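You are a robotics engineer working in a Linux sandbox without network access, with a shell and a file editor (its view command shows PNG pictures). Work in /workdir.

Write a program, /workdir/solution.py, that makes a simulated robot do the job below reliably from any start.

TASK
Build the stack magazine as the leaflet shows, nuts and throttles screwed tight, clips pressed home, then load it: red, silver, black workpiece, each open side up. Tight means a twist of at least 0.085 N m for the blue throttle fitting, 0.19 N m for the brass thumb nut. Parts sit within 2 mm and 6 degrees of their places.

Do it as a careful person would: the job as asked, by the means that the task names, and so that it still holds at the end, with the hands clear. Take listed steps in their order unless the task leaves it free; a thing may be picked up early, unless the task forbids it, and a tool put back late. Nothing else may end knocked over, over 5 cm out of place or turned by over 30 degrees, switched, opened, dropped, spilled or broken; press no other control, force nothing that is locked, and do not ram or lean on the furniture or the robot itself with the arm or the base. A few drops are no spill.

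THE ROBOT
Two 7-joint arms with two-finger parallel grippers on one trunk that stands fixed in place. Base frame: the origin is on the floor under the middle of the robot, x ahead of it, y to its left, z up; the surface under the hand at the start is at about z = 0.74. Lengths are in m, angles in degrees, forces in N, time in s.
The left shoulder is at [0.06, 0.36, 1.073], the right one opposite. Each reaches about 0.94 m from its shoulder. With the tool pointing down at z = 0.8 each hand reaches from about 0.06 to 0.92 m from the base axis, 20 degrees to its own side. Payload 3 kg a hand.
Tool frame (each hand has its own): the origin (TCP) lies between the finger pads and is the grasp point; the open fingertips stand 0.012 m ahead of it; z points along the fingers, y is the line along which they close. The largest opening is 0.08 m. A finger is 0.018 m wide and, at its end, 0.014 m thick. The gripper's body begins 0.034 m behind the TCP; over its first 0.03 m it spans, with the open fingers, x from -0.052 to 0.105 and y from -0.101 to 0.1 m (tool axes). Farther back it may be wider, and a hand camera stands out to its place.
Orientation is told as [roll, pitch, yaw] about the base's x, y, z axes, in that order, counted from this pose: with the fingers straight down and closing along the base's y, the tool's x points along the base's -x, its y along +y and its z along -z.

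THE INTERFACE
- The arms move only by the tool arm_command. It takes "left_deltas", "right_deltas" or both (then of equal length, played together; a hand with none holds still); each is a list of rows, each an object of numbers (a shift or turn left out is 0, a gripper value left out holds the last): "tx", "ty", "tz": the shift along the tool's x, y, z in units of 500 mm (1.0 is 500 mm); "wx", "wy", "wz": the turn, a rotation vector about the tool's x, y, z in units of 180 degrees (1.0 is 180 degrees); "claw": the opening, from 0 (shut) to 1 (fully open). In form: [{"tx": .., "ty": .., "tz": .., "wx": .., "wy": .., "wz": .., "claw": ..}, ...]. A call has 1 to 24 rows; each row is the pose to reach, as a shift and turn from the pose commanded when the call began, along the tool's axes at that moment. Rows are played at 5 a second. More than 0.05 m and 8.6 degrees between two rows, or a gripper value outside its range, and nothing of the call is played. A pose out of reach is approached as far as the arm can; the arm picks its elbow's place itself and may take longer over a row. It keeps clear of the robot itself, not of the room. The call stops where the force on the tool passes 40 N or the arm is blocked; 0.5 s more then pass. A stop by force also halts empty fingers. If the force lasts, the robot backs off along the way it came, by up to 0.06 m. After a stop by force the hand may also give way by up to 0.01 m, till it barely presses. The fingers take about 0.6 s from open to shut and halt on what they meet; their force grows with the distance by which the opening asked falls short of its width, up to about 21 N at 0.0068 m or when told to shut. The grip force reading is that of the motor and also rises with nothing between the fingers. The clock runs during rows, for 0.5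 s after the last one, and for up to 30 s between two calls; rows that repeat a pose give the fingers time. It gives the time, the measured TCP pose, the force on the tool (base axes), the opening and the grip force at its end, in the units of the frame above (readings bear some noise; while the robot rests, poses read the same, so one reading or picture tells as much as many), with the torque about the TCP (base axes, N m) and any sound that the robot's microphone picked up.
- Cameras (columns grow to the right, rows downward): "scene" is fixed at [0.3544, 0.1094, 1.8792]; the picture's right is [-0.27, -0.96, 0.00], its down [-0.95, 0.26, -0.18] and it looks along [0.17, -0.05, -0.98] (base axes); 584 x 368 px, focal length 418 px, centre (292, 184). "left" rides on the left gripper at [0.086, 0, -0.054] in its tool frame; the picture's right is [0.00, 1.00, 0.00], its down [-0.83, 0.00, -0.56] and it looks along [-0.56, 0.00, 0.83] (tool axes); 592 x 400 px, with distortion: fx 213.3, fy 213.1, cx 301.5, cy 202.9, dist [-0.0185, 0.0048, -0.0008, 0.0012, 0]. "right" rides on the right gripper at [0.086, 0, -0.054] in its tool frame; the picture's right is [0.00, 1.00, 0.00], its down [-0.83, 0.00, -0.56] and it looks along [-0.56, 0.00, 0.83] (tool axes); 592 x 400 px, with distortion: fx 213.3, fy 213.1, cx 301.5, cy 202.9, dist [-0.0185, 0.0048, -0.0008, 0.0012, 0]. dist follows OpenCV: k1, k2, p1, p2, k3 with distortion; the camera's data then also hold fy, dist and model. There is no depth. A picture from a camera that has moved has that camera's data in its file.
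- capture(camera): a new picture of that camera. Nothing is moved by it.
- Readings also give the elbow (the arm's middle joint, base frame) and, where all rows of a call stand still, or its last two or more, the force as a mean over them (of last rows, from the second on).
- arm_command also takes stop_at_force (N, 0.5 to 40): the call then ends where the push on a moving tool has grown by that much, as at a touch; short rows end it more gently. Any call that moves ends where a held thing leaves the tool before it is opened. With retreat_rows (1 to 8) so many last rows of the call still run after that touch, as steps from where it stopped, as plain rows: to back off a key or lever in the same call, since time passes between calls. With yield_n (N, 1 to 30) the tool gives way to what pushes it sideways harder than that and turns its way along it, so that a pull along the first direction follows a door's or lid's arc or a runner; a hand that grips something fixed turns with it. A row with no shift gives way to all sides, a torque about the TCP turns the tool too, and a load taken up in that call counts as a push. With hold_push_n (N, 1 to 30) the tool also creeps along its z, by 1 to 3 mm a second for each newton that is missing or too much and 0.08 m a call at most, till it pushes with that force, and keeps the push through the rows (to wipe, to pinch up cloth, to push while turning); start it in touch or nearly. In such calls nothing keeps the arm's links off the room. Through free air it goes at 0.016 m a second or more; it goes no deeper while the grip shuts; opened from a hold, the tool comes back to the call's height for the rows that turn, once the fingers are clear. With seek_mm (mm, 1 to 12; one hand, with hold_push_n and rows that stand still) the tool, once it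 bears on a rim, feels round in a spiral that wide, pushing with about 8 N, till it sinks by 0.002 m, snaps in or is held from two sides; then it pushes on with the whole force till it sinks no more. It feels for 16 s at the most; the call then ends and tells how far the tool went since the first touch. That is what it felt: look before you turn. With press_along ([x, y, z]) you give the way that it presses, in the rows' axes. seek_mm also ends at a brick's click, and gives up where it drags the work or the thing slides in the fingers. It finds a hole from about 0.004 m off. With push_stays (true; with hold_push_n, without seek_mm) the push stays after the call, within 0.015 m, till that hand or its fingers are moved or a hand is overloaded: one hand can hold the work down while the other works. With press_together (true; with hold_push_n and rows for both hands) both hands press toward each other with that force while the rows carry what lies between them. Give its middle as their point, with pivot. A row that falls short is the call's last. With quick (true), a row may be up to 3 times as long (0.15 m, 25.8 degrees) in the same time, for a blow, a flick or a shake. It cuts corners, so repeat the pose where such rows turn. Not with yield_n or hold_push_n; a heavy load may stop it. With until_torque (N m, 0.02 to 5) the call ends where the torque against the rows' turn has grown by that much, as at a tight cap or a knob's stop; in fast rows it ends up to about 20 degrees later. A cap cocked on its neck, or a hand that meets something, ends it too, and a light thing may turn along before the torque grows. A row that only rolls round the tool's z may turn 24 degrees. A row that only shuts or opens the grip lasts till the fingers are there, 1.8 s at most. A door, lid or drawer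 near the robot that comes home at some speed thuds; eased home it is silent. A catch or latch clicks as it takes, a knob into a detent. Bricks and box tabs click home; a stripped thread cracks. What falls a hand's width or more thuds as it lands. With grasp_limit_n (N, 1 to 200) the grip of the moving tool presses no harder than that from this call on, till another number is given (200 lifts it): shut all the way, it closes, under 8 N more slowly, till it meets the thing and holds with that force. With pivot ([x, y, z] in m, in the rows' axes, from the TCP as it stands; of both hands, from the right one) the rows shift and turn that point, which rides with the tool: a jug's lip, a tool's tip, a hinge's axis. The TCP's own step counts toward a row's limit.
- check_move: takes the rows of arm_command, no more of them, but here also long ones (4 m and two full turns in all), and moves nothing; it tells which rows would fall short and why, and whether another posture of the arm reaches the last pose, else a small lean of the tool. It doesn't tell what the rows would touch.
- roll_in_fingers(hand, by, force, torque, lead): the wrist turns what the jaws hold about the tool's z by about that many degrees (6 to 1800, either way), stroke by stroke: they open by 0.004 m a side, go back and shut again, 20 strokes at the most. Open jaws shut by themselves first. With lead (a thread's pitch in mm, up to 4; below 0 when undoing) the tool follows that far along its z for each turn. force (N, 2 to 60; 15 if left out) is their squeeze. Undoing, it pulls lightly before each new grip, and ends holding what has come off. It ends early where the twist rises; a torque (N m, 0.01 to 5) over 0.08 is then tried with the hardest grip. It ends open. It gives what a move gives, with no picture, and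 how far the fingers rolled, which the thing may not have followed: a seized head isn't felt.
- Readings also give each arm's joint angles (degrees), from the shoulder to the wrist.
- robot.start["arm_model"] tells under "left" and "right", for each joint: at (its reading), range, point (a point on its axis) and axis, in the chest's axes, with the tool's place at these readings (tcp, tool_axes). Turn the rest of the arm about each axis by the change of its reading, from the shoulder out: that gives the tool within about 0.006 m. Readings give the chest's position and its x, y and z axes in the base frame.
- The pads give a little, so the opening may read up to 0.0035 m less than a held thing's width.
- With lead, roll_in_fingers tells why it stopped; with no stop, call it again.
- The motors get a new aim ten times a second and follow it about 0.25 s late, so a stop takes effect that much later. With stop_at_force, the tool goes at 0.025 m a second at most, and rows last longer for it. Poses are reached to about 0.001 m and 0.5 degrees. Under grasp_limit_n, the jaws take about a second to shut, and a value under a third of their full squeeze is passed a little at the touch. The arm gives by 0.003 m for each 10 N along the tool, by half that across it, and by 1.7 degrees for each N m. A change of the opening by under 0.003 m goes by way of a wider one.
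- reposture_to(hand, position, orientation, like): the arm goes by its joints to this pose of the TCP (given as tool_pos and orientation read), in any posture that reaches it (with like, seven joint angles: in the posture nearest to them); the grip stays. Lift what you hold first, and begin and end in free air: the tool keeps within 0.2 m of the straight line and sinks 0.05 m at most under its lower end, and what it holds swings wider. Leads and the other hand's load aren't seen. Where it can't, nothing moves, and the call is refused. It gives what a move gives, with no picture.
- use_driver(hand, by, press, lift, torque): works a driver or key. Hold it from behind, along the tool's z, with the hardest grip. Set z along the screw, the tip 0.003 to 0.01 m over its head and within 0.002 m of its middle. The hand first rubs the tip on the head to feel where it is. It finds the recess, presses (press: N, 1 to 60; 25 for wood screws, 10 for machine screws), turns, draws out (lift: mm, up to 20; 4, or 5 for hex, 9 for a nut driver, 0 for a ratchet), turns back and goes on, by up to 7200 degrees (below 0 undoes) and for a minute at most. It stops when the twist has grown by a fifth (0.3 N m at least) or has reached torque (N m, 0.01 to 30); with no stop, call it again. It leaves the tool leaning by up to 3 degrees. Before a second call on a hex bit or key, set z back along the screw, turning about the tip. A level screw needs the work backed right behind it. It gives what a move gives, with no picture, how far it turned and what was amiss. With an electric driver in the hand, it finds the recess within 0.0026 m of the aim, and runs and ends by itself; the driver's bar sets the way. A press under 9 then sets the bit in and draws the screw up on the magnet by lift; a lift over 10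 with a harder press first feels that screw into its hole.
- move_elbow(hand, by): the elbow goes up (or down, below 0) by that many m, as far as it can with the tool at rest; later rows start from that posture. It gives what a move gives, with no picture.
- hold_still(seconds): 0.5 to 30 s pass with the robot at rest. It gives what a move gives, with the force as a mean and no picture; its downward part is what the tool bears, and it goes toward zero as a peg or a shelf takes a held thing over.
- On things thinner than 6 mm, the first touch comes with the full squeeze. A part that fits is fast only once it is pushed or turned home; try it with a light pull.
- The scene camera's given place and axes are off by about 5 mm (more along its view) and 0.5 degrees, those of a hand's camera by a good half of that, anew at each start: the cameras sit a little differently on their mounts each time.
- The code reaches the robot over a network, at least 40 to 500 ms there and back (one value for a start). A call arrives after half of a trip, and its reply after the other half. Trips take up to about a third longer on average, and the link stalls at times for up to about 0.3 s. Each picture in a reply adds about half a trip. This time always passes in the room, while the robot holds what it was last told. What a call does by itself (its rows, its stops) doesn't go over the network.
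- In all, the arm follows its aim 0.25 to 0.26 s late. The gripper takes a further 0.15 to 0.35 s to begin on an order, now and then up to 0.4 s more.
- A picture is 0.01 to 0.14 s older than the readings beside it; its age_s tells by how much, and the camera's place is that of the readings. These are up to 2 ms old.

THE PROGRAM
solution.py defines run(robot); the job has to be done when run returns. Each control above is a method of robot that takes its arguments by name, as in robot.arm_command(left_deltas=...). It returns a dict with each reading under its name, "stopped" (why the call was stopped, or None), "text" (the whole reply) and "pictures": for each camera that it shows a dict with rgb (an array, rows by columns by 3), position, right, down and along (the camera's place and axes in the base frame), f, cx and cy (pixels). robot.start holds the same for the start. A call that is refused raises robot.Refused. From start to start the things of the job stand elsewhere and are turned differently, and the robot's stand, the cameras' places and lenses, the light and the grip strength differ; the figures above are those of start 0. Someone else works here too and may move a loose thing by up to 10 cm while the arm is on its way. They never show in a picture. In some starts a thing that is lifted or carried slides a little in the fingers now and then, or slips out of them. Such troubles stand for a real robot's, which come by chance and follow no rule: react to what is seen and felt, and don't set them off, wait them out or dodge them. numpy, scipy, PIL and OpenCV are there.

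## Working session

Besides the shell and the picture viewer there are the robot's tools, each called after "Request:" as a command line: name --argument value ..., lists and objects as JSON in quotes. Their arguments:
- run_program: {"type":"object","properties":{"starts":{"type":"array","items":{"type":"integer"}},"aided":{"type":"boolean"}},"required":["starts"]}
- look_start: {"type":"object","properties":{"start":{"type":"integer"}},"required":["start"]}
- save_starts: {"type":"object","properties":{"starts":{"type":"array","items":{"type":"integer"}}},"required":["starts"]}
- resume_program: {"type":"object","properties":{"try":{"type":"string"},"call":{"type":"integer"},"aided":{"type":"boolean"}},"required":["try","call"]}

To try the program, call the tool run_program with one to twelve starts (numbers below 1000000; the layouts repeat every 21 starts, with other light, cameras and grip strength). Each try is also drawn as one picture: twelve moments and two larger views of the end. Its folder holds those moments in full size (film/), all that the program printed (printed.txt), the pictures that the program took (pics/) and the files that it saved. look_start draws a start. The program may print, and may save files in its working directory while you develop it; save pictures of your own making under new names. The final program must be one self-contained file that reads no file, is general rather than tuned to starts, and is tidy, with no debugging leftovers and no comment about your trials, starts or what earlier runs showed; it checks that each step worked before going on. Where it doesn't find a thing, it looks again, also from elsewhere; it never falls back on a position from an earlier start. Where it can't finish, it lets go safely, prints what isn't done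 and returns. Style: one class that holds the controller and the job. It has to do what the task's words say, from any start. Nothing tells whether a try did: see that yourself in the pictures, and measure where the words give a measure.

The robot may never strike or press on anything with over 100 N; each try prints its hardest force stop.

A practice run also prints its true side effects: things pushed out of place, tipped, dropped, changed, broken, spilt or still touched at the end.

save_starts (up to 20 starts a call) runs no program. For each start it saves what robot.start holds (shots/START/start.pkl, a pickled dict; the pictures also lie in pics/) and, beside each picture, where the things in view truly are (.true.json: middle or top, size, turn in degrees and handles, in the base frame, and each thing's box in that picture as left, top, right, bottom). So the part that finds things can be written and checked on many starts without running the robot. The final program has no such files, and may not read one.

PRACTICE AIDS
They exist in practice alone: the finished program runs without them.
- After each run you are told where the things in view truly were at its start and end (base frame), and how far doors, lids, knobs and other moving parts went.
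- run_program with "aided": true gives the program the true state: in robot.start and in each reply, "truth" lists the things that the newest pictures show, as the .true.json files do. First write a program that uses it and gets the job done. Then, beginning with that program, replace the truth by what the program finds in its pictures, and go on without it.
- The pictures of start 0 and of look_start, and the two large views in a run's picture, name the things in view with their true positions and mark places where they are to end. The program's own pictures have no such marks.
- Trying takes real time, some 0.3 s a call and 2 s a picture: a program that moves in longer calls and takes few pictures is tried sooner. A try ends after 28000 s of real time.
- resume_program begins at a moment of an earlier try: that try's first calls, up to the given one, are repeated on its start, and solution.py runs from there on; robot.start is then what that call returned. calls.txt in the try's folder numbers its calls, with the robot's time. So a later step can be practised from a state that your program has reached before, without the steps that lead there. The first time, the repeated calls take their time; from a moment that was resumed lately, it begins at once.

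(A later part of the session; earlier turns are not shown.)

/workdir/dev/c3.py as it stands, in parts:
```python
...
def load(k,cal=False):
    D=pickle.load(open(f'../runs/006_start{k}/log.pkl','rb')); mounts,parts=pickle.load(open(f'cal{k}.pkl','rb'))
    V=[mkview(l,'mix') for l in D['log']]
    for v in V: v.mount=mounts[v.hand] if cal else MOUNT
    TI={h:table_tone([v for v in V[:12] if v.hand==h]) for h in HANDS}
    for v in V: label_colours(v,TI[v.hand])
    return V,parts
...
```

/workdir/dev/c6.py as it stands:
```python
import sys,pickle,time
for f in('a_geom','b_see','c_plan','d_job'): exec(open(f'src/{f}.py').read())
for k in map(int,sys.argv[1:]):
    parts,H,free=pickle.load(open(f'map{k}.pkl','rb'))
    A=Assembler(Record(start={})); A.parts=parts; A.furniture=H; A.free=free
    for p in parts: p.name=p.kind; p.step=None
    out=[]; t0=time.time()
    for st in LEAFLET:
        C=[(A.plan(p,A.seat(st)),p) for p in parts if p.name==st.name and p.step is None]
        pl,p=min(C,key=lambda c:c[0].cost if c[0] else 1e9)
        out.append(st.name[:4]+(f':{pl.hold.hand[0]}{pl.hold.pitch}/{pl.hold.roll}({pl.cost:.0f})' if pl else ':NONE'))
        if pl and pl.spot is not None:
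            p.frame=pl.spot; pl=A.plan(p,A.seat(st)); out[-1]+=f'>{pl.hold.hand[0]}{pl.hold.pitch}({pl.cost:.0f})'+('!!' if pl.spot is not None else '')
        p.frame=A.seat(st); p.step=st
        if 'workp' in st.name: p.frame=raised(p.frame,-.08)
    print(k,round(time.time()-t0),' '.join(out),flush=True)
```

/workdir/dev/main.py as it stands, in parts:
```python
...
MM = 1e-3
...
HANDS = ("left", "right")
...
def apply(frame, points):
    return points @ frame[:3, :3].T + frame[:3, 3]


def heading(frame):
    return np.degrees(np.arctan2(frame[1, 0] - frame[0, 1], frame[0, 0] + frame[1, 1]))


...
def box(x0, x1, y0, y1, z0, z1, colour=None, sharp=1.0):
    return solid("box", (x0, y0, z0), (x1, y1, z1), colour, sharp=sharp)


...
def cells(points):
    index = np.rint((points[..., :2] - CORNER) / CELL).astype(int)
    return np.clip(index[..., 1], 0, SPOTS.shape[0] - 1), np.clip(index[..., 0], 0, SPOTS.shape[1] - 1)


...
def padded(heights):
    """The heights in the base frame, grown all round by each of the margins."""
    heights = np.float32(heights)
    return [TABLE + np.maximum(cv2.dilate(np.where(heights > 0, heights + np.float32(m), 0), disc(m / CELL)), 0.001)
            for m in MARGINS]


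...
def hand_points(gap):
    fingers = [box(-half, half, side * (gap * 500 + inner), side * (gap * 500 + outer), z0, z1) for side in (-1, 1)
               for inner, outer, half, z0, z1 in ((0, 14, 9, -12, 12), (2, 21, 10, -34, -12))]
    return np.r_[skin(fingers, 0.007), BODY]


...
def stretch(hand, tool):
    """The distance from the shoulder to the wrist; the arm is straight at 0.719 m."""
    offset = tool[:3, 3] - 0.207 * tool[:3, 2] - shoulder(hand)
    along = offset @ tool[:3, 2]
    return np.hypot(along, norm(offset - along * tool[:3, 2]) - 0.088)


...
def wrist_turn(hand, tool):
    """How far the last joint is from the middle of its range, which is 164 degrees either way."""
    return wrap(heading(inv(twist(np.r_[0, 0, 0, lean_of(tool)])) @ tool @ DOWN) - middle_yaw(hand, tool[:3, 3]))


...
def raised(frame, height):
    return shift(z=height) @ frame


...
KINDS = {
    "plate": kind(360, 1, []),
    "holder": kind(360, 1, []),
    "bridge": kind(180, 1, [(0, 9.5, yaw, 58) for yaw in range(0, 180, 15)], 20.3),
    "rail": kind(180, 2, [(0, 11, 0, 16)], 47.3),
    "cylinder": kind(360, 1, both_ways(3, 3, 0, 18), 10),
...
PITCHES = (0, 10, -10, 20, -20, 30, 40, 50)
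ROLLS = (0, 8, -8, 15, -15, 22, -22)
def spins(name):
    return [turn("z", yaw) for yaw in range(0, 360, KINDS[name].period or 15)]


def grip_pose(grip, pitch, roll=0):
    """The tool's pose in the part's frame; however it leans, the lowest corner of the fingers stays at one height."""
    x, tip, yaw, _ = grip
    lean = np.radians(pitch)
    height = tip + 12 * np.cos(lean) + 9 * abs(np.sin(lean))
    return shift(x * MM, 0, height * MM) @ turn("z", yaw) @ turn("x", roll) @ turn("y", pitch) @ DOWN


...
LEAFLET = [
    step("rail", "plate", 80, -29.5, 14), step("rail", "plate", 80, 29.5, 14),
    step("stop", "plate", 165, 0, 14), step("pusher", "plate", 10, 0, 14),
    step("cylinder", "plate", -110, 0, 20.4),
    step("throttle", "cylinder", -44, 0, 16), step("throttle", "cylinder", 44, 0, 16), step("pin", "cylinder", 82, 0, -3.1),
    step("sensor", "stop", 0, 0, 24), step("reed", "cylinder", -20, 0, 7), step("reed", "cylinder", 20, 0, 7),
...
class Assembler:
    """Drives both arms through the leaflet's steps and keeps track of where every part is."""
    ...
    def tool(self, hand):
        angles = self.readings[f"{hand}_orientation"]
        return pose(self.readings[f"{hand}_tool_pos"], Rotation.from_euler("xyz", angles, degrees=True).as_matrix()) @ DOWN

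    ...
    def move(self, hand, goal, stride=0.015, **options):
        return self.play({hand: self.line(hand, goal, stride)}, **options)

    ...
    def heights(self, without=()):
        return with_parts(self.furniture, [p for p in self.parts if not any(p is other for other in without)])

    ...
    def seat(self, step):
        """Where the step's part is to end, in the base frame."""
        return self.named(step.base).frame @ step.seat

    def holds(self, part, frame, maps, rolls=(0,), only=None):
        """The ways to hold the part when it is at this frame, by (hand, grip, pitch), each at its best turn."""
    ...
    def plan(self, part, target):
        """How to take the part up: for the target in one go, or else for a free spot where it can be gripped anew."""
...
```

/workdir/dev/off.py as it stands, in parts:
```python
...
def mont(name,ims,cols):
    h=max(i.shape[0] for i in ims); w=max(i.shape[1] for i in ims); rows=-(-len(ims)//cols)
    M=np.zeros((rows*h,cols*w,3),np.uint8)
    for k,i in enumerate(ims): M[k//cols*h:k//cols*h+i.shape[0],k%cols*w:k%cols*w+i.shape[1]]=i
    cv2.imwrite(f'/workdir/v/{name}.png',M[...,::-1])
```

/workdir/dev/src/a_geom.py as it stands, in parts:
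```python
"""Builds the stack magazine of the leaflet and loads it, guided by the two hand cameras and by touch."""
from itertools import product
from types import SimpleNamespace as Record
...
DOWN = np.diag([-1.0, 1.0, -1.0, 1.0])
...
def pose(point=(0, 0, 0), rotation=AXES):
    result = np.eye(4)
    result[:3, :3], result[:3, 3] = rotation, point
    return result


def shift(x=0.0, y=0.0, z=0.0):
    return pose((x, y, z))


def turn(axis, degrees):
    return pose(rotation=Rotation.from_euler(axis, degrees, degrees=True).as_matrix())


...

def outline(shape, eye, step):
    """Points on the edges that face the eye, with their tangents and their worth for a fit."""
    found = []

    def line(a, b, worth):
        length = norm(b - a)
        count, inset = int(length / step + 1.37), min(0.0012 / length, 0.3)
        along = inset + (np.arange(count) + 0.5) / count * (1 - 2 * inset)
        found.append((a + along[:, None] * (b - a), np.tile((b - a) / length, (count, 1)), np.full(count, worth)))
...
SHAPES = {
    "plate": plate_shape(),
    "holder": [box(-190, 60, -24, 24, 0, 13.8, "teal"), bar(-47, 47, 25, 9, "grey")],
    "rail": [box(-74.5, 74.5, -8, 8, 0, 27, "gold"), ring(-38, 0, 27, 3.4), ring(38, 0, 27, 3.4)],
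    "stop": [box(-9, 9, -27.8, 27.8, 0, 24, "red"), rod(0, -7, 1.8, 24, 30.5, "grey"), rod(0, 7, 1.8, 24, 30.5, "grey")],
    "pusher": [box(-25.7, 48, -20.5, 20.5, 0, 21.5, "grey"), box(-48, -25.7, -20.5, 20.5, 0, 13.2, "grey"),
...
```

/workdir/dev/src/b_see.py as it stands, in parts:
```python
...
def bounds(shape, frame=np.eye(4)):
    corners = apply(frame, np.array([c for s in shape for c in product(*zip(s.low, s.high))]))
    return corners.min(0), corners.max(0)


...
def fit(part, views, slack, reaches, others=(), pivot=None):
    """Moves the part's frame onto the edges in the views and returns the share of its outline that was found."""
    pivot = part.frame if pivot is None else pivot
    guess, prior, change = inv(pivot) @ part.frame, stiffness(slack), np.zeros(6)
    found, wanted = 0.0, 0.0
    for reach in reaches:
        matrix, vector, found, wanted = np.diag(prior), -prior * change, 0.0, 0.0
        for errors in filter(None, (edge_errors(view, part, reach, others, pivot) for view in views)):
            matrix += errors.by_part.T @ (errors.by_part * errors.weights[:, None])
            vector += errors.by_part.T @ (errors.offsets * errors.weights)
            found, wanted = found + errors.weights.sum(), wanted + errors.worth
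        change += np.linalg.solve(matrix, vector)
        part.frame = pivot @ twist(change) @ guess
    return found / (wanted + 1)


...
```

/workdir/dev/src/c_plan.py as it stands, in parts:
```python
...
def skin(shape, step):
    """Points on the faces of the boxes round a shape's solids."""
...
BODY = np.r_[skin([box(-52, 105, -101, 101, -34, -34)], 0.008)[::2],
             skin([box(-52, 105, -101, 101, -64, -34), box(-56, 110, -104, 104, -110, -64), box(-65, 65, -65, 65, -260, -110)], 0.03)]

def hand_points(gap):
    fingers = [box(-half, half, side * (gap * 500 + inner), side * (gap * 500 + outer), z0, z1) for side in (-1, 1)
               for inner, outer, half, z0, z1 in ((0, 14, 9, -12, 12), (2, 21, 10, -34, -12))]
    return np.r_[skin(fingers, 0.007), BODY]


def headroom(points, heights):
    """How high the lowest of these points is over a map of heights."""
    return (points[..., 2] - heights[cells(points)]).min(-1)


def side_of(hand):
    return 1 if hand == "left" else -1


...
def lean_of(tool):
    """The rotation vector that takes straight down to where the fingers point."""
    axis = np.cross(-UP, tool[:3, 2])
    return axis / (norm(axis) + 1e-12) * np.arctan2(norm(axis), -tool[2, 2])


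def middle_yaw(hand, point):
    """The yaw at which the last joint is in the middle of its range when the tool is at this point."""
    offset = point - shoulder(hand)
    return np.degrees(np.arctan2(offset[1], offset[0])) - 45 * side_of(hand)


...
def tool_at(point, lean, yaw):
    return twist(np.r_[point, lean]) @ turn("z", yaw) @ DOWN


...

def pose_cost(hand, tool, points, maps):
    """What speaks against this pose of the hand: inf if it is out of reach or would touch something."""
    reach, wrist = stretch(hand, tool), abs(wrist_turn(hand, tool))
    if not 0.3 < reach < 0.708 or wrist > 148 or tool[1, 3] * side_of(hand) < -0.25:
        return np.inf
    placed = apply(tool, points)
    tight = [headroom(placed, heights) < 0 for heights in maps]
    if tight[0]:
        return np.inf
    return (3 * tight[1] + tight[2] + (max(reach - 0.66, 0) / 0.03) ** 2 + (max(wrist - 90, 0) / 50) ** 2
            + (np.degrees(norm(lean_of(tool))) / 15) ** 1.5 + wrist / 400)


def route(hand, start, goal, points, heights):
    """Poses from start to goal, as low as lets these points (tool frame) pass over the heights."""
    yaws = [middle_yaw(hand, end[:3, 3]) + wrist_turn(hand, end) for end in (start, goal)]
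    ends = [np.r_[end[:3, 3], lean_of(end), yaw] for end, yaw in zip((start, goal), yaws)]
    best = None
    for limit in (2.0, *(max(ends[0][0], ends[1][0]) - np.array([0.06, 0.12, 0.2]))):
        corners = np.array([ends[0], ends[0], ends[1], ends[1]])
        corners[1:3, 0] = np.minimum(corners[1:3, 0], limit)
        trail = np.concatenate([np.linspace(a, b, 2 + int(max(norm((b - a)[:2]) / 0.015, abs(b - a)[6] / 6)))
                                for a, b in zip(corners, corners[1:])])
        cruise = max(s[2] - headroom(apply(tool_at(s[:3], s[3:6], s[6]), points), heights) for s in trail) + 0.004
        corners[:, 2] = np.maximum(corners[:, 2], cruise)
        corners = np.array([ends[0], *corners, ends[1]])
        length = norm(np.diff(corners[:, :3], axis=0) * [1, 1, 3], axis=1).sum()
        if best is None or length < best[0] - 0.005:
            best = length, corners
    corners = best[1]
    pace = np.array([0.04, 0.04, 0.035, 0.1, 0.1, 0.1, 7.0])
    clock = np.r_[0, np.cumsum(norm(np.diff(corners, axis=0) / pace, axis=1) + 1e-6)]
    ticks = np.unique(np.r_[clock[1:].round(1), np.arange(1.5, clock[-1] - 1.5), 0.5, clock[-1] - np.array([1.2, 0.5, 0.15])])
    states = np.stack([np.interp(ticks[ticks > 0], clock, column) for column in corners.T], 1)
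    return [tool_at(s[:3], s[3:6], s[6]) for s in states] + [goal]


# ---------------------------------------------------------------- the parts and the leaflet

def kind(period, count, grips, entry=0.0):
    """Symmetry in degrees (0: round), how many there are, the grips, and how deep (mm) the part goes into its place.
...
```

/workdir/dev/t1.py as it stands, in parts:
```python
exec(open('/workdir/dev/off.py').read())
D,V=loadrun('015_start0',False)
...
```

```bash
cd /workdir
python3 - <<'E'
import json,glob,collections
c=collections.Counter()
for f in glob.glob('shots/*/pics/*.true.json'):
    d=json.load(open(f)); d=d if isinstance(d,list) else d.get('things',d)
    for t in d: c[t['name'],t.get('tilt'),round(t['centre'][2],3)]+=1
for k in sorted(c,key=str): print(k,c[k])
E
python3 - <<'E'
p='/workdir/dev/src/c_plan.py'; s=open(p).read()
a=s.index('BODY = '); b=s.index('def hand_points')
s=s[:a]+'''BODY = np.r_[skin([box(-18, 18, -101, 101, -34, -34), box(-52, -28, -17, 17, -44, -44), box(70, 89, -13, 13, -43, -43)], 0.009),
             skin([box(-24, 24, -102, 102, -100, -50), box(-52, 106, -17, 17, -100, -62), box(-50, 50, -85, 85, -150, -100),
                   box(-55, 55, -55, 55, -270, -150)], 0.024)]


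'''+s[b:]
open(p,'w').write(s)
E
cd dev; export OMP_NUM_THREADS=1 OPENBLAS_NUM_THREADS=1; (python3 c6.py 2 3 4 5 6 > /tmp/a.txt &  python3 c6.py 7 8 9 12 1 > /tmp/b.txt; wait); cat /tmp/a.txt /tmp/b.txt
```

```text
('black reed switch', 0, 0.772) 120
('black workpiece', 0, 0.752) 60
('blue throttle fitting', 0, 0.757) 120
('blue tube bridge', 0, 0.75) 60
('clear magazine tube', 0, 0.775) 60
('feeder base plate', 0, 0.771) 60
('gold guide rail', 0, 0.753) 120
('orange link pin', 0, 0.756) 60
('push cylinder', 0, 0.751) 60
('red end stop', 0, 0.756) 60
('red workpiece', 0, 0.752) 60
('silver workpiece', 0, 0.752) 60
('white pusher', 0, 0.751) 60
2 5 rail:l-10/0(7) rail:NONE stop:r0/0(3) push:l0/0(10) cyli:l0/0(2) thro:l0/0(2) thro:r0/0(3) pin:r0/0(8) sens:r-10/0(4) reed:l0/0(3) reed:l0/0(3) brid:r-10/0(5) nut:r0/0(2) nut:r20/0(9) tube:r0/0(0) red :r0/0(8) silv:r0/0(8) blac:r0/0(8)
3 6 rail:l0/0(16)>r0(3) rail:NONE stop:r0/0(6) push:NONE cyli:l-10/0(4) thro:l0/0(2) thro:l-10/0(4) pin:l-10/0(13) sens:l0/0(16)>r-10(5) reed:l0/0(3) reed:l0/0(5) brid:r-10/0(4) nut:r0/0(3) nut:r-10/0(6) tube:r-10/0(2) red :r40/0(24) silv:r-10/0(10) blac:r-10/0(10)
4 7 rail:l-20/0(10) rail:l0/22(29)>r-10(6) stop:r0/0(3) push:NONE cyli:l0/0(2) thro:l0/0(2) thro:l0/0(3) pin:l-10/0(12) sens:l0/0(15)>r-10(4) reed:l0/0(3) reed:l0/0(4) brid:r-20/0(8) nut:r0/0(2) nut:r0/0(4) tube:r0/0(0) red :r0/0(8) silv:r0/0(8) blac:r0/0(8)
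5 8 rail:l0/0(2) rail:l40/8(29)>r0(2) stop:l-20/0(9) push:l0/0(20)>l0(8) cyli:l0/0(2) thro:l0/0(2) thro:l0/0(2) pin:l0/0(8) sens:NONE reed:l0/0(3) reed:l0/0(3) brid:r0/0(3) nut:r0/0(2) nut:r0/0(2) tube:r0/0(0) red :r0/0(8) silv:r0/0(8) blac:r0/0(8)
6 6 rail:l-10/0(9) rail:r-20/0(10) stop:r0/0(2) push:NONE cyli:l0/0(3) thro:l0/0(2) thro:r-10/0(4) pin:l0/0(9) sens:r-10/0(4) reed:l0/0(3) reed:l0/0(3) brid:r0/0(3) nut:r0/0(2) nut:r0/0(3) tube:r0/0(0) red :r0/0(8) silv:r0/0(8) blac:r0/0(8)
7 9 rail:l0/0(2) rail:l0/0(2) stop:l40/0(27)>l0(2) push:l0/0(9) cyli:l30/0(18)>r0(2) thro:l0/0(2) thro:l0/0(3) pin:l0/0(8) sens:r0/0(15)>l10(4) reed:r0/0(3) reed:r0/0(3) brid:r0/0(2) nut:l0/0(2) nut:l0/0(2) tube:r10/0(2) red :r0/0(8) silv:r30/0(17) blac:r0/0(9)
8 8 rail:l-10/0(4) rail:l0/0(16)>r0(3) stop:l0/0(14)>r0(2) push:NONE cyli:l0/0(2) thro:l0/0(2) thro:l20/0(9) pin:l0/0(8) sens:l0/0(15)>r-10(4) reed:l0/0(3) reed:l0/0(3) brid:NONE nut:r0/0(2) nut:r0/0(2) tube:r0/0(1) red :r0/0(8) silv:r0/0(8) blac:r0/0(8)
9 6 rail:l0/0(4) rail:l-20/0(10) stop:r10/0(10) push:l0/0(9) cyli:l0/0(2) thro:l0/0(2) thro:l0/0(2) pin:l0/0(8) sens:l0/0(15)>r-10(4) reed:l0/0(3) reed:l0/0(3) brid:r0/0(3) nut:r0/0(2) nut:r10/0(6) tube:r0/0(0) red :r-20/0(16) silv:r0/0(8) blac:r0/0(8)
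12 6 rail:l-20/0(8) rail:NONE stop:l-20/0(8) push:l0/0(8) cyli:l0/0(2) thro:l0/0(2) thro:l0/0(2) pin:l0/0(8) sens:l-20/0(16) reed:l0/0(3) reed:l0/0(3) brid:r-10/0(4) nut:r0/0(3) nut:r10/0(5) tube:l0/0(1) red :l10/0(12) silv:r-10/0(10) blac:l-10/0(10)
1 5 rail:l0/0(2) rail:l-20/-8(15) stop:l-10/0(4) push:l0/0(8) cyli:l0/0(2) thro:l0/0(2) thro:l0/0(3) pin:l0/0(8) sens:l-20/0(7) reed:l0/0(3) reed:l0/0(3) brid:r0/0(2) nut:r0/0(2) nut:r0/0(3) tube:r0/0(0) red :r0/0(8) silv:r0/0(8) blac:r0/0(8)
```

```bash
cd /workdir; cat > dev/c7.py <<'E'
exec(open('/workdir/dev/off.py').read())
ims=[]
for k in map(int,sys.argv[1:]):
    parts,H,free=pickle.load(open(f'map{k}.pkl','rb'))
    A=Assembler(Record(start={})); A.parts=parts; A.furniture=H; A.free=free
    for p in parts: p.name=p.kind; p.step=None
    for st in LEAFLET:
        C=[(A.plan(p,A.seat(st)),p) for p in parts if p.name==st.name and p.step is None]
        pl,p=min(C,key=lambda c:c[0].cost if c[0] else 1e9)
        if not pl:
            maps=padded(A.heights([p])); pk=A.holds(p,p.frame,maps,ROLLS); pc=A.holds(p,A.seat(st),maps)
            print(k,st.name,p.frame[:2,3],round(heading(p.frame)),'picks',[(h[0],g[2],pi,r.roll,round(r.cost)) for (h,g,pi),r in pk.items()][:8],'places',len(pc))
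            h=A.heights(); im=cv2.applyColorMap(np.uint8(np.sqrt(np.clip(h/.26,0,1))*255),cv2.COLORMAP_JET)[...,::-1].copy(); im[(free==0)&(h==0)]=0
            r,c=cells(p.frame[:3,3]); cv2.circle(im,(int(c),int(r)),3,(255,0,255),-1)
            im=cv2.resize(im[r-80:r+80,c-80:c+80].transpose(1,0,2)[::-1,::-1],None,fx=2,fy=2,interpolation=0); cv2.putText(im,f'{k} {st.name}',(3,14),0,.5,(255,255,255),1); ims.append(im)
        p.frame=A.seat(st); p.step=st
        if 'workp' in st.name: p.frame=raised(p.frame,-.08)
        if st.name=='bridge': break
mont('a',ims,4)
E
export OMP_NUM_THREADS=1 OPENBLAS_NUM_THREADS=1; python3 dev/c7.py 2 3 4 5 6 8 12
```

```text
2 rail [0.93 0.2 ] 21 picks [] places 6
3 rail [0.89 0.32] -2 picks [('l', 0, 20, 0, 4), ('l', 0, -20, 0, 3), ('l', 0, 30, 0, 4), ('l', 0, 40, 0, 6), ('l', 0, 50, 0, 7)] places 0
3 pusher [0.63 0.25] -72 picks [('l', 0, 0, 0, 0), ('l', 0, 10, 0, 1), ('l', 0, -10, 0, 1), ('l', 0, 20, 0, 2), ('l', 0, -20, 0, 2), ('l', 0, 30, 0, 3), ('l', 0, 40, 0, 4), ('l', 0, 50, 0, 6)] places 0
4 pusher [0.65 0.17] 175 picks [('l', 0, 0, 0, 2), ('l', 0, 10, 0, 2), ('l', 0, -10, 0, 2), ('l', 0, 20, 0, 3), ('l', 0, -20, 0, 6), ('l', 0, 30, 0, 5), ('l', 0, 40, 0, 6), ('l', 0, 50, 8, 13)] places 0
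5 sensor [0.79 0.13] 105 picks [] places 9
6 pusher [0.91 0.31] -115 picks [] places 3
8 pusher [0.9  0.31] -108 picks [] places 5
8 bridge [ 0.94 -0.29] 77 picks [] places 116
12 rail [0.75 0.38] 89 picks [] places 4
```

View /workdir/v/a.png

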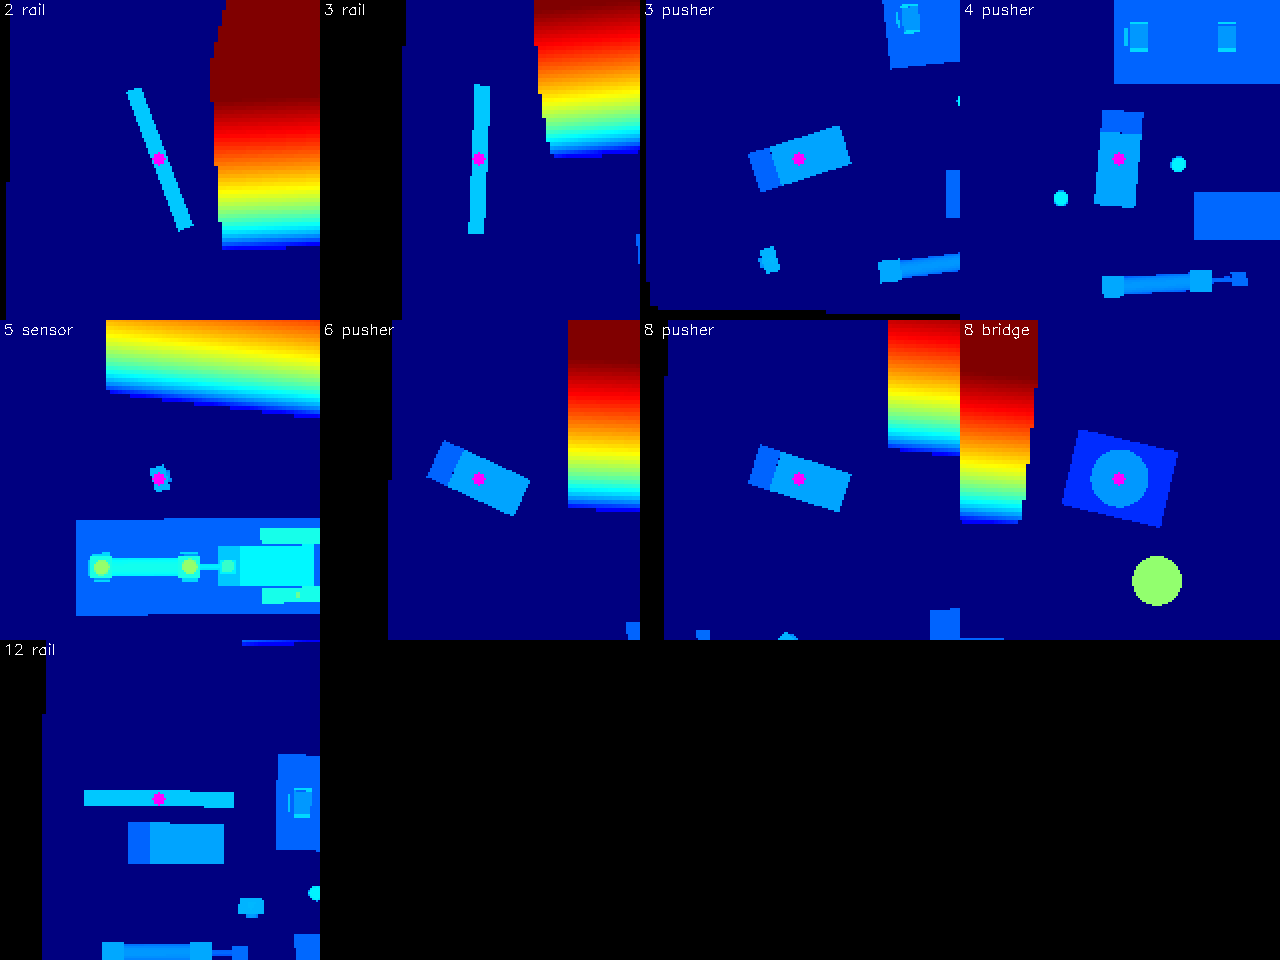

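```bash
cd /workdir; cat > dev/c8.py <<'E'
exec(open('/workdir/dev/off.py').read())
def why(A,p,frame,rolls=(0,)):
    maps=padded(A.heights([p])); out=[]
    for hand,grip,pitch in product(HANDS,KINDS[p.name].grips,PITCHES):
        pts=hand_points(min(grip[3]*MM+.01,.08))
        for roll,(i,spin) in product(rolls,enumerate(spins(p.name))):
            T=frame@spin@grip_pose(grip,pitch,roll); P=apply(T,pts); hr=P[:,2]-maps[0][cells(P)]
            r,w=stretch(hand,T),abs(wrist_turn(hand,T)); bad=max(r-.708,0)*1e3+max(w-148,0)+max(-hr.min(),0)*1e3
            out.append((round(bad),hand,grip,pitch,roll,i,round(r,3),round(w),round(hr.min()*1e3),pts[hr.argmin()]*1e3))
    for o in sorted(out,key=lambda o:o[0])[:3]: print('   ',*o)
for k in map(int,sys.argv[1:]):
    parts,H,free=pickle.load(open(f'map{k}.pkl','rb'))
    A=Assembler(Record(start={})); A.parts=parts; A.furniture=H; A.free=free
    for p in parts: p.name=p.kind; p.step=None
    for st in LEAFLET:
        C=[(A.plan(p,A.seat(st)),p) for p in parts if p.name==st.name and p.step is None]
        pl,p=min(C,key=lambda c:c[0].cost if c[0] else 1e9)
        if not pl:
            maps=padded(A.heights([p])); pk=A.holds(p,p.frame,maps,ROLLS); pc=A.holds(p,A.seat(st),maps)
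            print(k,st.name,len(pk),len(pc),A.seat(st)[:2,3])
            if not pk: why(A,p,p.frame,ROLLS)
            if not pc: why(A,p,A.seat(st))
        p.frame=A.seat(st); p.step=st
        if st.name=='bridge': break
E
export OMP_NUM_THREADS=1 OPENBLAS_NUM_THREADS=1; python3 dev/c8.py 2 3 4 5 6 8 12; python3 - <<'E'
import pickle
T=pickle.load(open('/workdir/dev/truth.pkl','rb'))
for k in T:
    L=T[k]; L=L if isinstance(L,list) else list(L.values())
    print(k,[(t['centre'][:2],t['yaw']) for t in L if 'plate' in t['name']], [(t['name'].split()[-1][:4],t['centre'][:2],t['yaw']) for t in L if t['centre'][0]>.885])
E
```

```text
2 rail 0 6 [ 0.73 -0.16]
    98 left (0, 11, 0, 16) 50 22 1 0.712 93 -94 [ 10.8 101.  -34. ]
    106 left (0, 11, 0, 16) 40 22 1 0.713 96 -101 [ 18. 101. -34.]
    111 left (0, 11, 0, 16) 50 15 1 0.712 97 -106 [ 18. 101. -34.]
3 rail 5 0 [ 0.83 -0.09]
    8 right (0, 11, 0, 16) 30 0 0 0.716 148 10 [-9. 20. 12.]
    9 right (0, 11, 0, 16) 40 0 0 0.717 148 10 [-9. 20. 12.]
    10 right (0, 11, 0, 16) 20 0 0 0.718 148 9 [-28.   0. -44.]
3 pusher 8 0 [ 0.79 -0.03]
    5 right (-17, 7, 180, 41) -20 0 0 0.707 26 -5 [ 9.  25.5 -6. ]
    6 right (-17, 7, 180, 41) -10 0 0 0.714 26 2 [ 10.   27.5 -12. ]
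    11 right (-17, 7, 0, 41) 20 0 0 0.707 154 -5 [ -9.  -25.5  -6. ]
4 pusher 24 0 [ 0.77 -0.02]
    4 left (-17, 7, 0, 41) 0 0 0 0.712 18 2 [-10.    33.83 -12.  ]
    4 right (-17, 7, 180, 41) -10 0 0 0.699 18 -4 [  9.  -32.5  -6. ]
    5 right (-17, 7, 180, 41) 0 0 0 0.713 18 2 [ 10.   -33.83 -12.  ]
5 sensor 0 9 [ 0.71 -0.13]
    0 left (0, 8, 180, 25.2) -20 -8 0 0.68 11 0 [-18.   -92.22 -34.  ]
    4 left (0, 8, 180, 25.2) -10 -8 0 0.696 11 -4 [-18. 101. -34.]
    14 left (0, 8, 180, 25.2) -20 -15 0 0.7 9 -14 [-18. 101. -34.]
6 pusher 0 3 [ 0.74 -0.03]
    8 left (-17, 7, 0, 41) 30 22 0 0.707 61 -8 [ -9.  -39.5  12. ]
    9 left (-17, 7, 0, 41) 20 22 0 0.709 63 -8 [ -9.  -39.5  12. ]
    9 left (-17, 7, 180, 41) -20 -22 0 0.709 117 -8 [ 9.  39.5 12. ]
8 pusher 0 5 [ 0.73 -0.01]
    8 left (-17, 7, 0, 41) 10 22 0 0.704 59 -8 [ -9.  -39.5  12. ]
    8 left (-17, 7, 0, 41) 20 22 0 0.702 57 -8 [ -9.  -39.5  12. ]
    8 left (-17, 7, 0, 41) 30 22 0 0.704 55 -8 [ -9.  -39.5  12. ]
8 bridge 0 116 [ 0.73 -0.08]
    20 right (0, 9.5, 120, 58) 30 8 0 0.723 150 -4 [-52.   0. -81.]
    20 right (0, 9.5, 120, 58) 30 15 0 0.721 152 -3 [ -9. -48.  12.]
    21 right (0, 9.5, 120, 58) 30 0 0 0.726 147 -3 [-52.  17. -81.]
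12 rail 0 4 [0.77 0.  ]
    4 left (0, 11, 0, 16) 0 22 0 0.696 132 -4 [ 9. 20. 12.]
    4 left (0, 11, 0, 16) 0 -22 1 0.696 48 -4 [ -9. -20.  12.]
    4 left (0, 11, 0, 16) 10 22 0 0.697 134 -4 [-9. 20. 12.]
0 [([0.7, 0.075], -90.0)] [('rail', [0.886, 0.417], 89.0)]
1 [([0.67, 0.041], -91.0)] []
2 [([0.7, -0.075], -90.0)] [('rail', [0.931, 0.197], 21.0)]
3 [([0.788, -0.019], -83.0)] [('rail', [0.89, 0.321], -2.0), ('work', [0.933, -0.393], 115.0)]
4 [([0.768, -0.006], -90.0)] [('rail', [0.893, 0.284], -86.0), ('brid', [0.896, -0.379], 24.0)]
5 [([0.707, 0.034], -89.0)] [('rail', [0.923, 0.315], 163.0)]
6 [([0.742, -0.023], -83.0)] [('push', [0.913, 0.308], -115.0)]
7 [([0.5, -0.025], -90.0)] []
8 [([0.73, 0.0], -89.0)] [('push', [0.905, 0.311], -108.0), ('brid', [0.941, -0.295], -104.0)]
9 [([0.7, -0.025], -90.0)] [('work', [0.902, -0.401], -25.0)]
10 [([0.588, 0.037], 93.0)] []
11 [([0.541, 0.146], -93.0)] []
12 [([0.747, 0.085], -91.0)] [('rail', [0.889, 0.39], 180.0)]
13 [([0.723, 0.045], -85.0)] []
14 [([0.713, -0.02], -97.0)] [('rail', [0.91, 0.271], 130.0)]
15 [([0.746, -0.021], -91.0)] []
16 [([0.74, -0.049], -91.0)] [('rail', [0.91, 0.235], 174.0)]
17 [([0.75, -0.025], -90.0)] []
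18 [([0.719, -0.066], -90.0)] [('rail', [0.928, 0.252], 107.0)]
19 [([0.756, -0.003], -91.0)] [('rail', [0.942, 0.332], 106.0)]
```

```bash
cd /workdir
cat > dev/t1.py <<'E'
exec(open('/workdir/dev/off.py').read())
ims=[]
for k in (2,16,18,19):
    im=cv2.imread(f'../shots/{k}/pics/'+[f for f in os.listdir(f'../shots/{k}/pics') if f.endswith('scene.png')][0])[...,::-1]
    im=cv2.resize(im[0:190,90:370],None,fx=2.2,fy=2.2,interpolation=cv2.INTER_CUBIC); im=np.uint8(np.clip(im*(235/np.percentile(im,99.5)),0,255)); cv2.putText(im,str(k),(3,20),0,.7,(255,255,0),2); ims.append(im)
mont('a',ims,2)
E
python3 dev/t1.py
```

```text
(no output)
```

View /workdir/v/a.png

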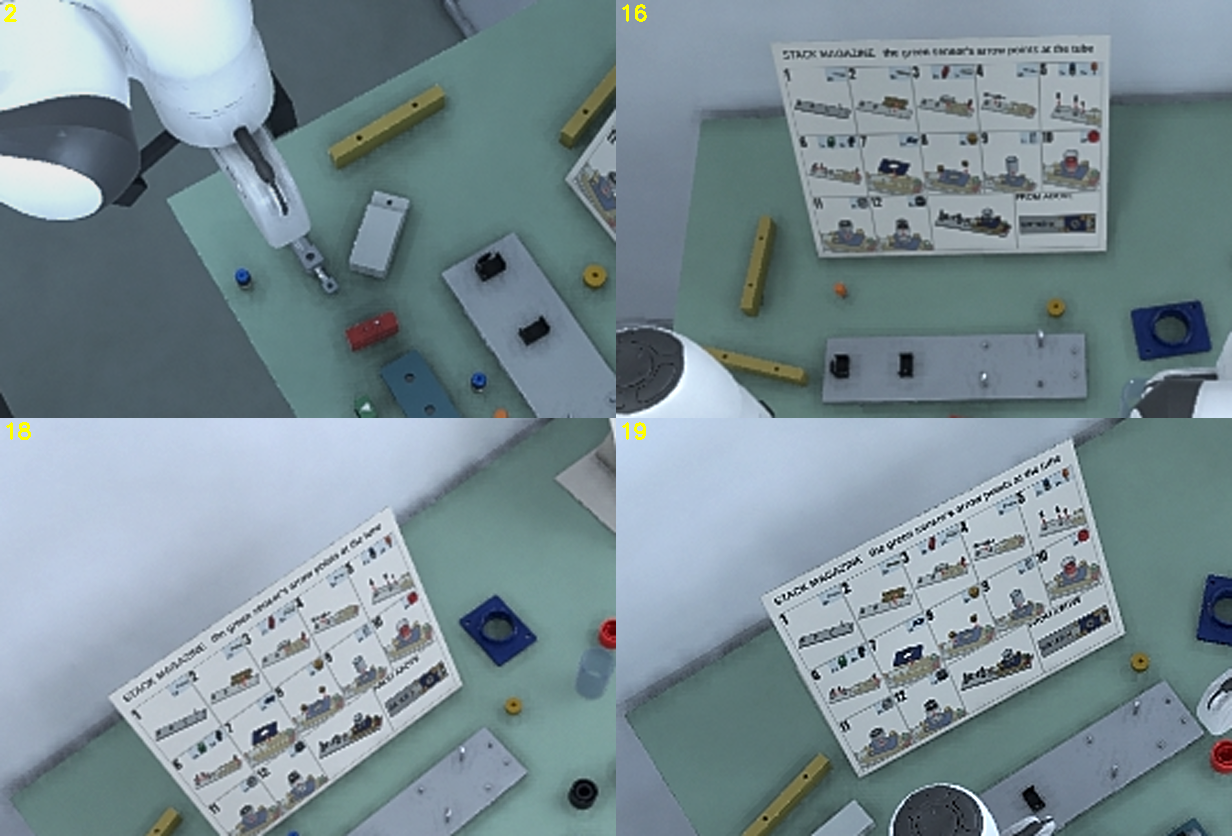

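```bash
cd /workdir; mkdir -p dev/old; cp dev/src/*.py dev/old/; python3 - <<'E'
p='dev/src/c_plan.py'; s=open(p).read()
a=s.index('def hand_points'); b=s.index('def headroom')
s=s[:a]+'''def finger_points(gap):
    return skin([box(-half, half, side * (gap * 500 + inner), side * (gap * 500 + outer), z0, z1) for side in (-1, 1)
                 for inner, outer, half, z0, z1 in ((0, 14, 9, -12, 12), (2, 21, 10, -34, -12))], 0.007)


@cache
def hand_points(gap):
    return np.r_[finger_points(gap), BODY]


'''+s[b:]
a=s.index('def pose_cost')
s=s[:a]+'''def pose_cost(hand, tool, points, maps):
    """What speaks against this pose of the hand: inf if it is out of reach or would touch something."""
    reach = stretch(hand, tool)
    if not 0.3 < reach < 0.714 or tool[1, 3] * side_of(hand) < -0.25:
        return np.inf
    wrist, placed = abs(wrist_turn(hand, tool)), apply(tool, points)
    spots = cells(placed)
    tight = [np.any(placed[:, 2] < heights[spots]) for heights in maps]
    if tight[0] or wrist > 154:
        return np.inf
    return (3 * tight[1] + tight[2] + (max(reach - 0.66, 0) / 0.03) ** 2 + (max(reach - 0.704, 0) / 0.004) ** 2
            + (max(wrist - 90, 0) / 45) ** 3 + wrist / 400 + (np.degrees(norm(lean_of(tool))) / 15) ** 1.5)


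def route(hand, start, goal, points, heights, stride):
    """Poses from start to goal, as low as lets these points (tool frame) pass over the heights."""
    ends = [np.r_[end[:3, 3], lean_of(end), middle_yaw(hand, end[:3, 3]) + wrist_turn(hand, end)] for end in (start, goal)]
    scale, ways = np.array([1, 1, 0, 0.2, 0.2, 0.2, 0.002]), []
    for limit in (2.0, *(max(ends[0][0], ends[1][0]) - np.array([0.06, 0.12, 0.2]))):
        corners = np.array([ends[0], ends[0], ends[1], ends[1]])
        corners[1:3, 0] = np.minimum(corners[1:3, 0], limit)
        trail = np.concatenate([np.linspace(a, b, 2 + int(norm((b - a) * scale) / 0.01)) for a, b in zip(corners, corners[1:])])
        floor = np.array([s[2] + 0.004 - headroom(apply(tool_at(s[:3], s[3:6], s[6]), points), heights) for s in trail])
        floor[[0, -1]] = np.maximum(floor[[0, -1]], corners[[0, -1], 2])
        along = np.r_[0, np.cumsum(norm(np.diff(trail, axis=0) * scale, axis=1))]
        trail[:, 2] = np.max(floor - 0.6 * np.maximum(np.abs(along - along[:, None]) - 0.015, 0), 1)
        ways.append(np.array([ends[0], *trail, ends[1]]))
    trail = min(ways, key=lambda way: norm(np.diff(way[:, :3], axis=0) * [1, 1, 3], axis=1).sum())
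    pace = np.array([stride, stride, 0.8 * stride, 0.1, 0.1, 0.1, 7.0])
    clock = np.r_[0, np.cumsum(norm(np.diff(trail, axis=0) / pace, axis=1) + 1e-6)]
    ticks = np.unique(np.r_[0.5, clock[1], np.arange(1.5, clock[-1] - 1.2), clock[-2], clock[-1] - np.array([1.2, 0.5, 0.15])].round(2))
    states = np.stack([np.interp(ticks[ticks > 0], clock, column) for column in trail.T], 1)
    return [tool_at(s[:3], s[3:6], s[6]) for s in states] + [goal]


# ---------------------------------------------------------------- the parts and the leaflet

def kind(period, count, grips, entry=0.0, clips=False, thread=0.0, torque=0.0):
    """Symmetry in degrees (0: round), how many there are, the grips, and how the part goes into its place.

    A grip is (x, height of the fingertips, yaw of the jaws, width, cost) in the part's frame, in mm and degrees.
    The part goes `entry` mm deep into its place, the last `thread` mm of that by being screwed.
    """
    return Record(period=period, count=count, grips=grips, entry=entry * MM, clips=clips, thread=thread * MM, torque=torque)


def both_ways(x, tip, yaw, width, cost):
    return [(x, tip, yaw, width, cost), (x, tip, yaw + 180, width, cost)]


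LOOSE_GRIP = 10
KINDS = {
    "plate": kind(360, 1, []),
    "holder": kind(360, 1, []),
    "bridge": kind(180, 1, [(0, 9.5, yaw, 58, 0) for yaw in range(0, 180, 15)], 20),
    "rail": kind(180, 2, [(x, 11, 0, 16, (x / 14) ** 2 / 1.5) for x in (0, 25, -25, 45, -45, 66, -66)], 47),
    "cylinder": kind(360, 1, both_ways(3, 3, 0, 18, 0) + both_ways(-44, 6, 0, 22, LOOSE_GRIP)
                     + both_ways(44, 6, 0, 22, LOOSE_GRIP), 10, clips=True),
    "pusher": kind(360, 1, both_ways(-17, 7, 0, 41, 0) + both_ways(11.2, 14.5, 90, 73.7, 7)
                   + both_ways(30, 7, 0, 41, LOOSE_GRIP), 27),
    "tube": kind(0, 1, [(0, 45, 0, 49.6, 0)], 11.5),
    "red workpiece": kind(0, 1, [(0, 14, 0, 39.6, 0)], 11),
    "stop": kind(180, 1, [(0, 8, 90, 18, 1), (0, 8, 0, 55.5, 0)], 7.5),
    "silver workpiece": kind(0, 1, [(0, 14, 0, 39.6, 0)], 11),
    "black workpiece": kind(0, 1, [(0, 14, 0, 39.6, 0)], 11),
    "nut": kind(0, 2, [(0, 13.5, 0, 24.2, 0)], 11.5, thread=5.9, torque=0.25),
    "throttle": kind(0, 2, [(0, 16, 0, 16, 0)], 6.3, thread=2.3, torque=0.125),
    "sensor": kind(360, 1, both_ways(0, 8, 0, 25.2, 0) + both_ways(-1.6, 8, 90, 18.7, LOOSE_GRIP), 6.5, clips=True),
    "pin": kind(0, 1, [(0, 19.5, 0, 13.6, 0)], 17.2),
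    "reed": kind(180, 2, [(0, 9, 0, 23.2, 0)], 12.3, clips=True),
}
LEAD = 0.8
PITCHES = (0, 10, -10, 20, -20, 30, -30, 40, 50)
SLANTS = [(roll, skew) for roll in (0, 10, -10, 19, -19, 27, -27) for skew in (0, 15, -15, 30, -30)]


def spins(name):
    return [turn("z", yaw) for yaw in range(0, 360, KINDS[name].period or 15)]


def rests(name):
    """The ways in which a part can stand or lie at the origin, upright first."""
    period = KINDS[name].period
    turns = [turn("y", 90), turn("x", 180), turn("x", 90), turn("y", -90), turn("x", -90)][:{0: 2, 180: 3, 360: 5}[period]]
    return [np.eye(4)] + [resting(SHAPES[name], rotation) for rotation in turns if KINDS[name].grips]


def resting(shape, rotation):
    low, high = bounds(shape, rotation)
    return shift(*-(low + high)[:2] / 2, -low[2]) @ rotation


def upright(part):
    return part.frame[2, 2] > np.cos(np.radians(25))


def grip(footing, spec, pitch, roll=0, skew=0):
    """A way to hold a part. Jaws that come at it rolled or skewed turn it square to themselves as they shut."""
    x, tip, yaw, width, cost = spec
    gap = round(min(width / np.cos(np.radians(skew)) + 45 * np.tan(np.radians(abs(skew))) + 11, 80)) * MM
    slanted = turn("z", skew) @ turn("x", roll) @ turn("y", pitch) @ DOWN
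    lowest = apply(slanted, hand_points(gap)[:-len(BODY)])[:, 2].min()
    centre = footing @ shift(x * MM, 0, (2 if roll else tip) * MM - lowest) @ turn("z", yaw)
    cost += (LOOSE_GRIP + abs(roll) / 3 + abs(skew) / 4) * bool(roll or skew)
    return Record(approach=centre @ slanted, pose=centre @ turn("y", pitch) @ DOWN, width=width * MM, gap=gap, cost=cost)


@cache
def upright_grips(name, slanted):
    slants = SLANTS[1:] if slanted else SLANTS[:1]
    return [grip(np.eye(4), spec, pitch, *slant) for spec, pitch, slant in product(KINDS[name].grips, PITCHES, slants)
            if not slanted or spec[3] < 26]


def righting(part):
    """For a toppled part: its rest now, its rest after a quarter turn toward upright, and the grips for each move."""
    tipped = min(rests(part.name)[1:], key=lambda rest: -rest[2, :3] @ part.frame[2, :3])
    frame = tipped if KINDS[part.name].period else part.frame
    rotation = pose(rotation=frame[:3, :3])
    for axis in (2, 0, 1):
        rising = rotation[:3, axis]
        rest = resting(part.shape, turn("z", 180 - np.degrees(np.arctan2(rising[1], rising[0]))) @ rotation)
        length, width, height = np.subtract(*bounds(part.shape, rest)[::-1]) / MM
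        if abs(rising[2]) < 0.7 and width < 70:
            break
    x = 0 if length > 60 else 7 - length / 2
    tip = max(height / 2 - 10, 1.5)
    turning = [grip(inv(rest), (x, tip, yaw, width, 0), pitch) for yaw, pitch in ((0, -33), (0, -26), (0, -15), (180, 57), (180, 65))]
    moving = [grip(inv(rest), (0, tip, yaw, width, 0), pitch) for yaw in (0, 180) for pitch in PITCHES]
    return rest, resting(part.shape, turn("y", 90) @ pose(rotation=rest[:3, :3])), turning, moving


def step(name, base, x, y, z):
    """A step of the leaflet: which part goes where (mm) on which part."""
    return Record(name=name, base=base, seat=shift(x * MM, y * MM, z * MM))


LEAFLET = [
    step("rail", "plate", 80, -29.5, 14), step("rail", "plate", 80, 29.5, 14),
    step("stop", "plate", 165, 0, 14), step("pusher", "plate", 10, 0, 14),
    step("cylinder", "plate", -110, 0, 20.4),
    step("throttle", "cylinder", -44, 0, 15.7), step("throttle", "cylinder", 44, 0, 15.7), step("pin", "cylinder", 82, 0, -2.8),
    step("sensor", "stop", 0, 0, 24.3), step("reed", "cylinder", -20, 0, 7.7), step("reed", "cylinder", 20, 0, 7.7),
    step("bridge", "plate", 80, 0, 41),
    step("nut", "bridge", -38, -29.5, 8), step("nut", "bridge", 38, 29.5, 8),
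    step("tube", "bridge", 0, 0, 8.8),
    step("red workpiece", "tube", 0, 0, 59), step("silver workpiece", "tube", 0, 0, 59),
    step("black workpiece", "tube", 0, 0, 59),
]
WORK_AREA = (0.24, 1.02, -0.6, 0.64)
STANDING = (8, 8, 0, 0, 0, 12)
PROPPED = (8, 8, 6, 12, 12, 12)
'''
open(p,'w').write(s)
p='dev/src/a_geom.py'; s=open(p).read()
s=s.replace('from itertools import product','from functools import cache\nfrom itertools import product')
s=s.replace('''def outline(shape, eye, step):''','''def moved(shape, frame):
    """The shape shifted by a frame that is turned by whole half turns at most."""
    corners = [apply(frame, np.array([s.low, s.high])) for s in shape]
    return [Record(**{**vars(s), "low": ends.min(0), "high": ends.max(0)}) for s, ends in zip(shape, corners)]


def outline(shape, eye, step):''')
open(p,'w').write(s)
p='dev/src/b_see.py'; s=open(p).read()
s=s.replace("pivot = part.frame if pivot is None else pivot\n","pivot = shift(*part.frame[:3, 3]) if pivot is None else pivot\n")
open(p,'w').write(s)
E
```

```text
(no output)
```

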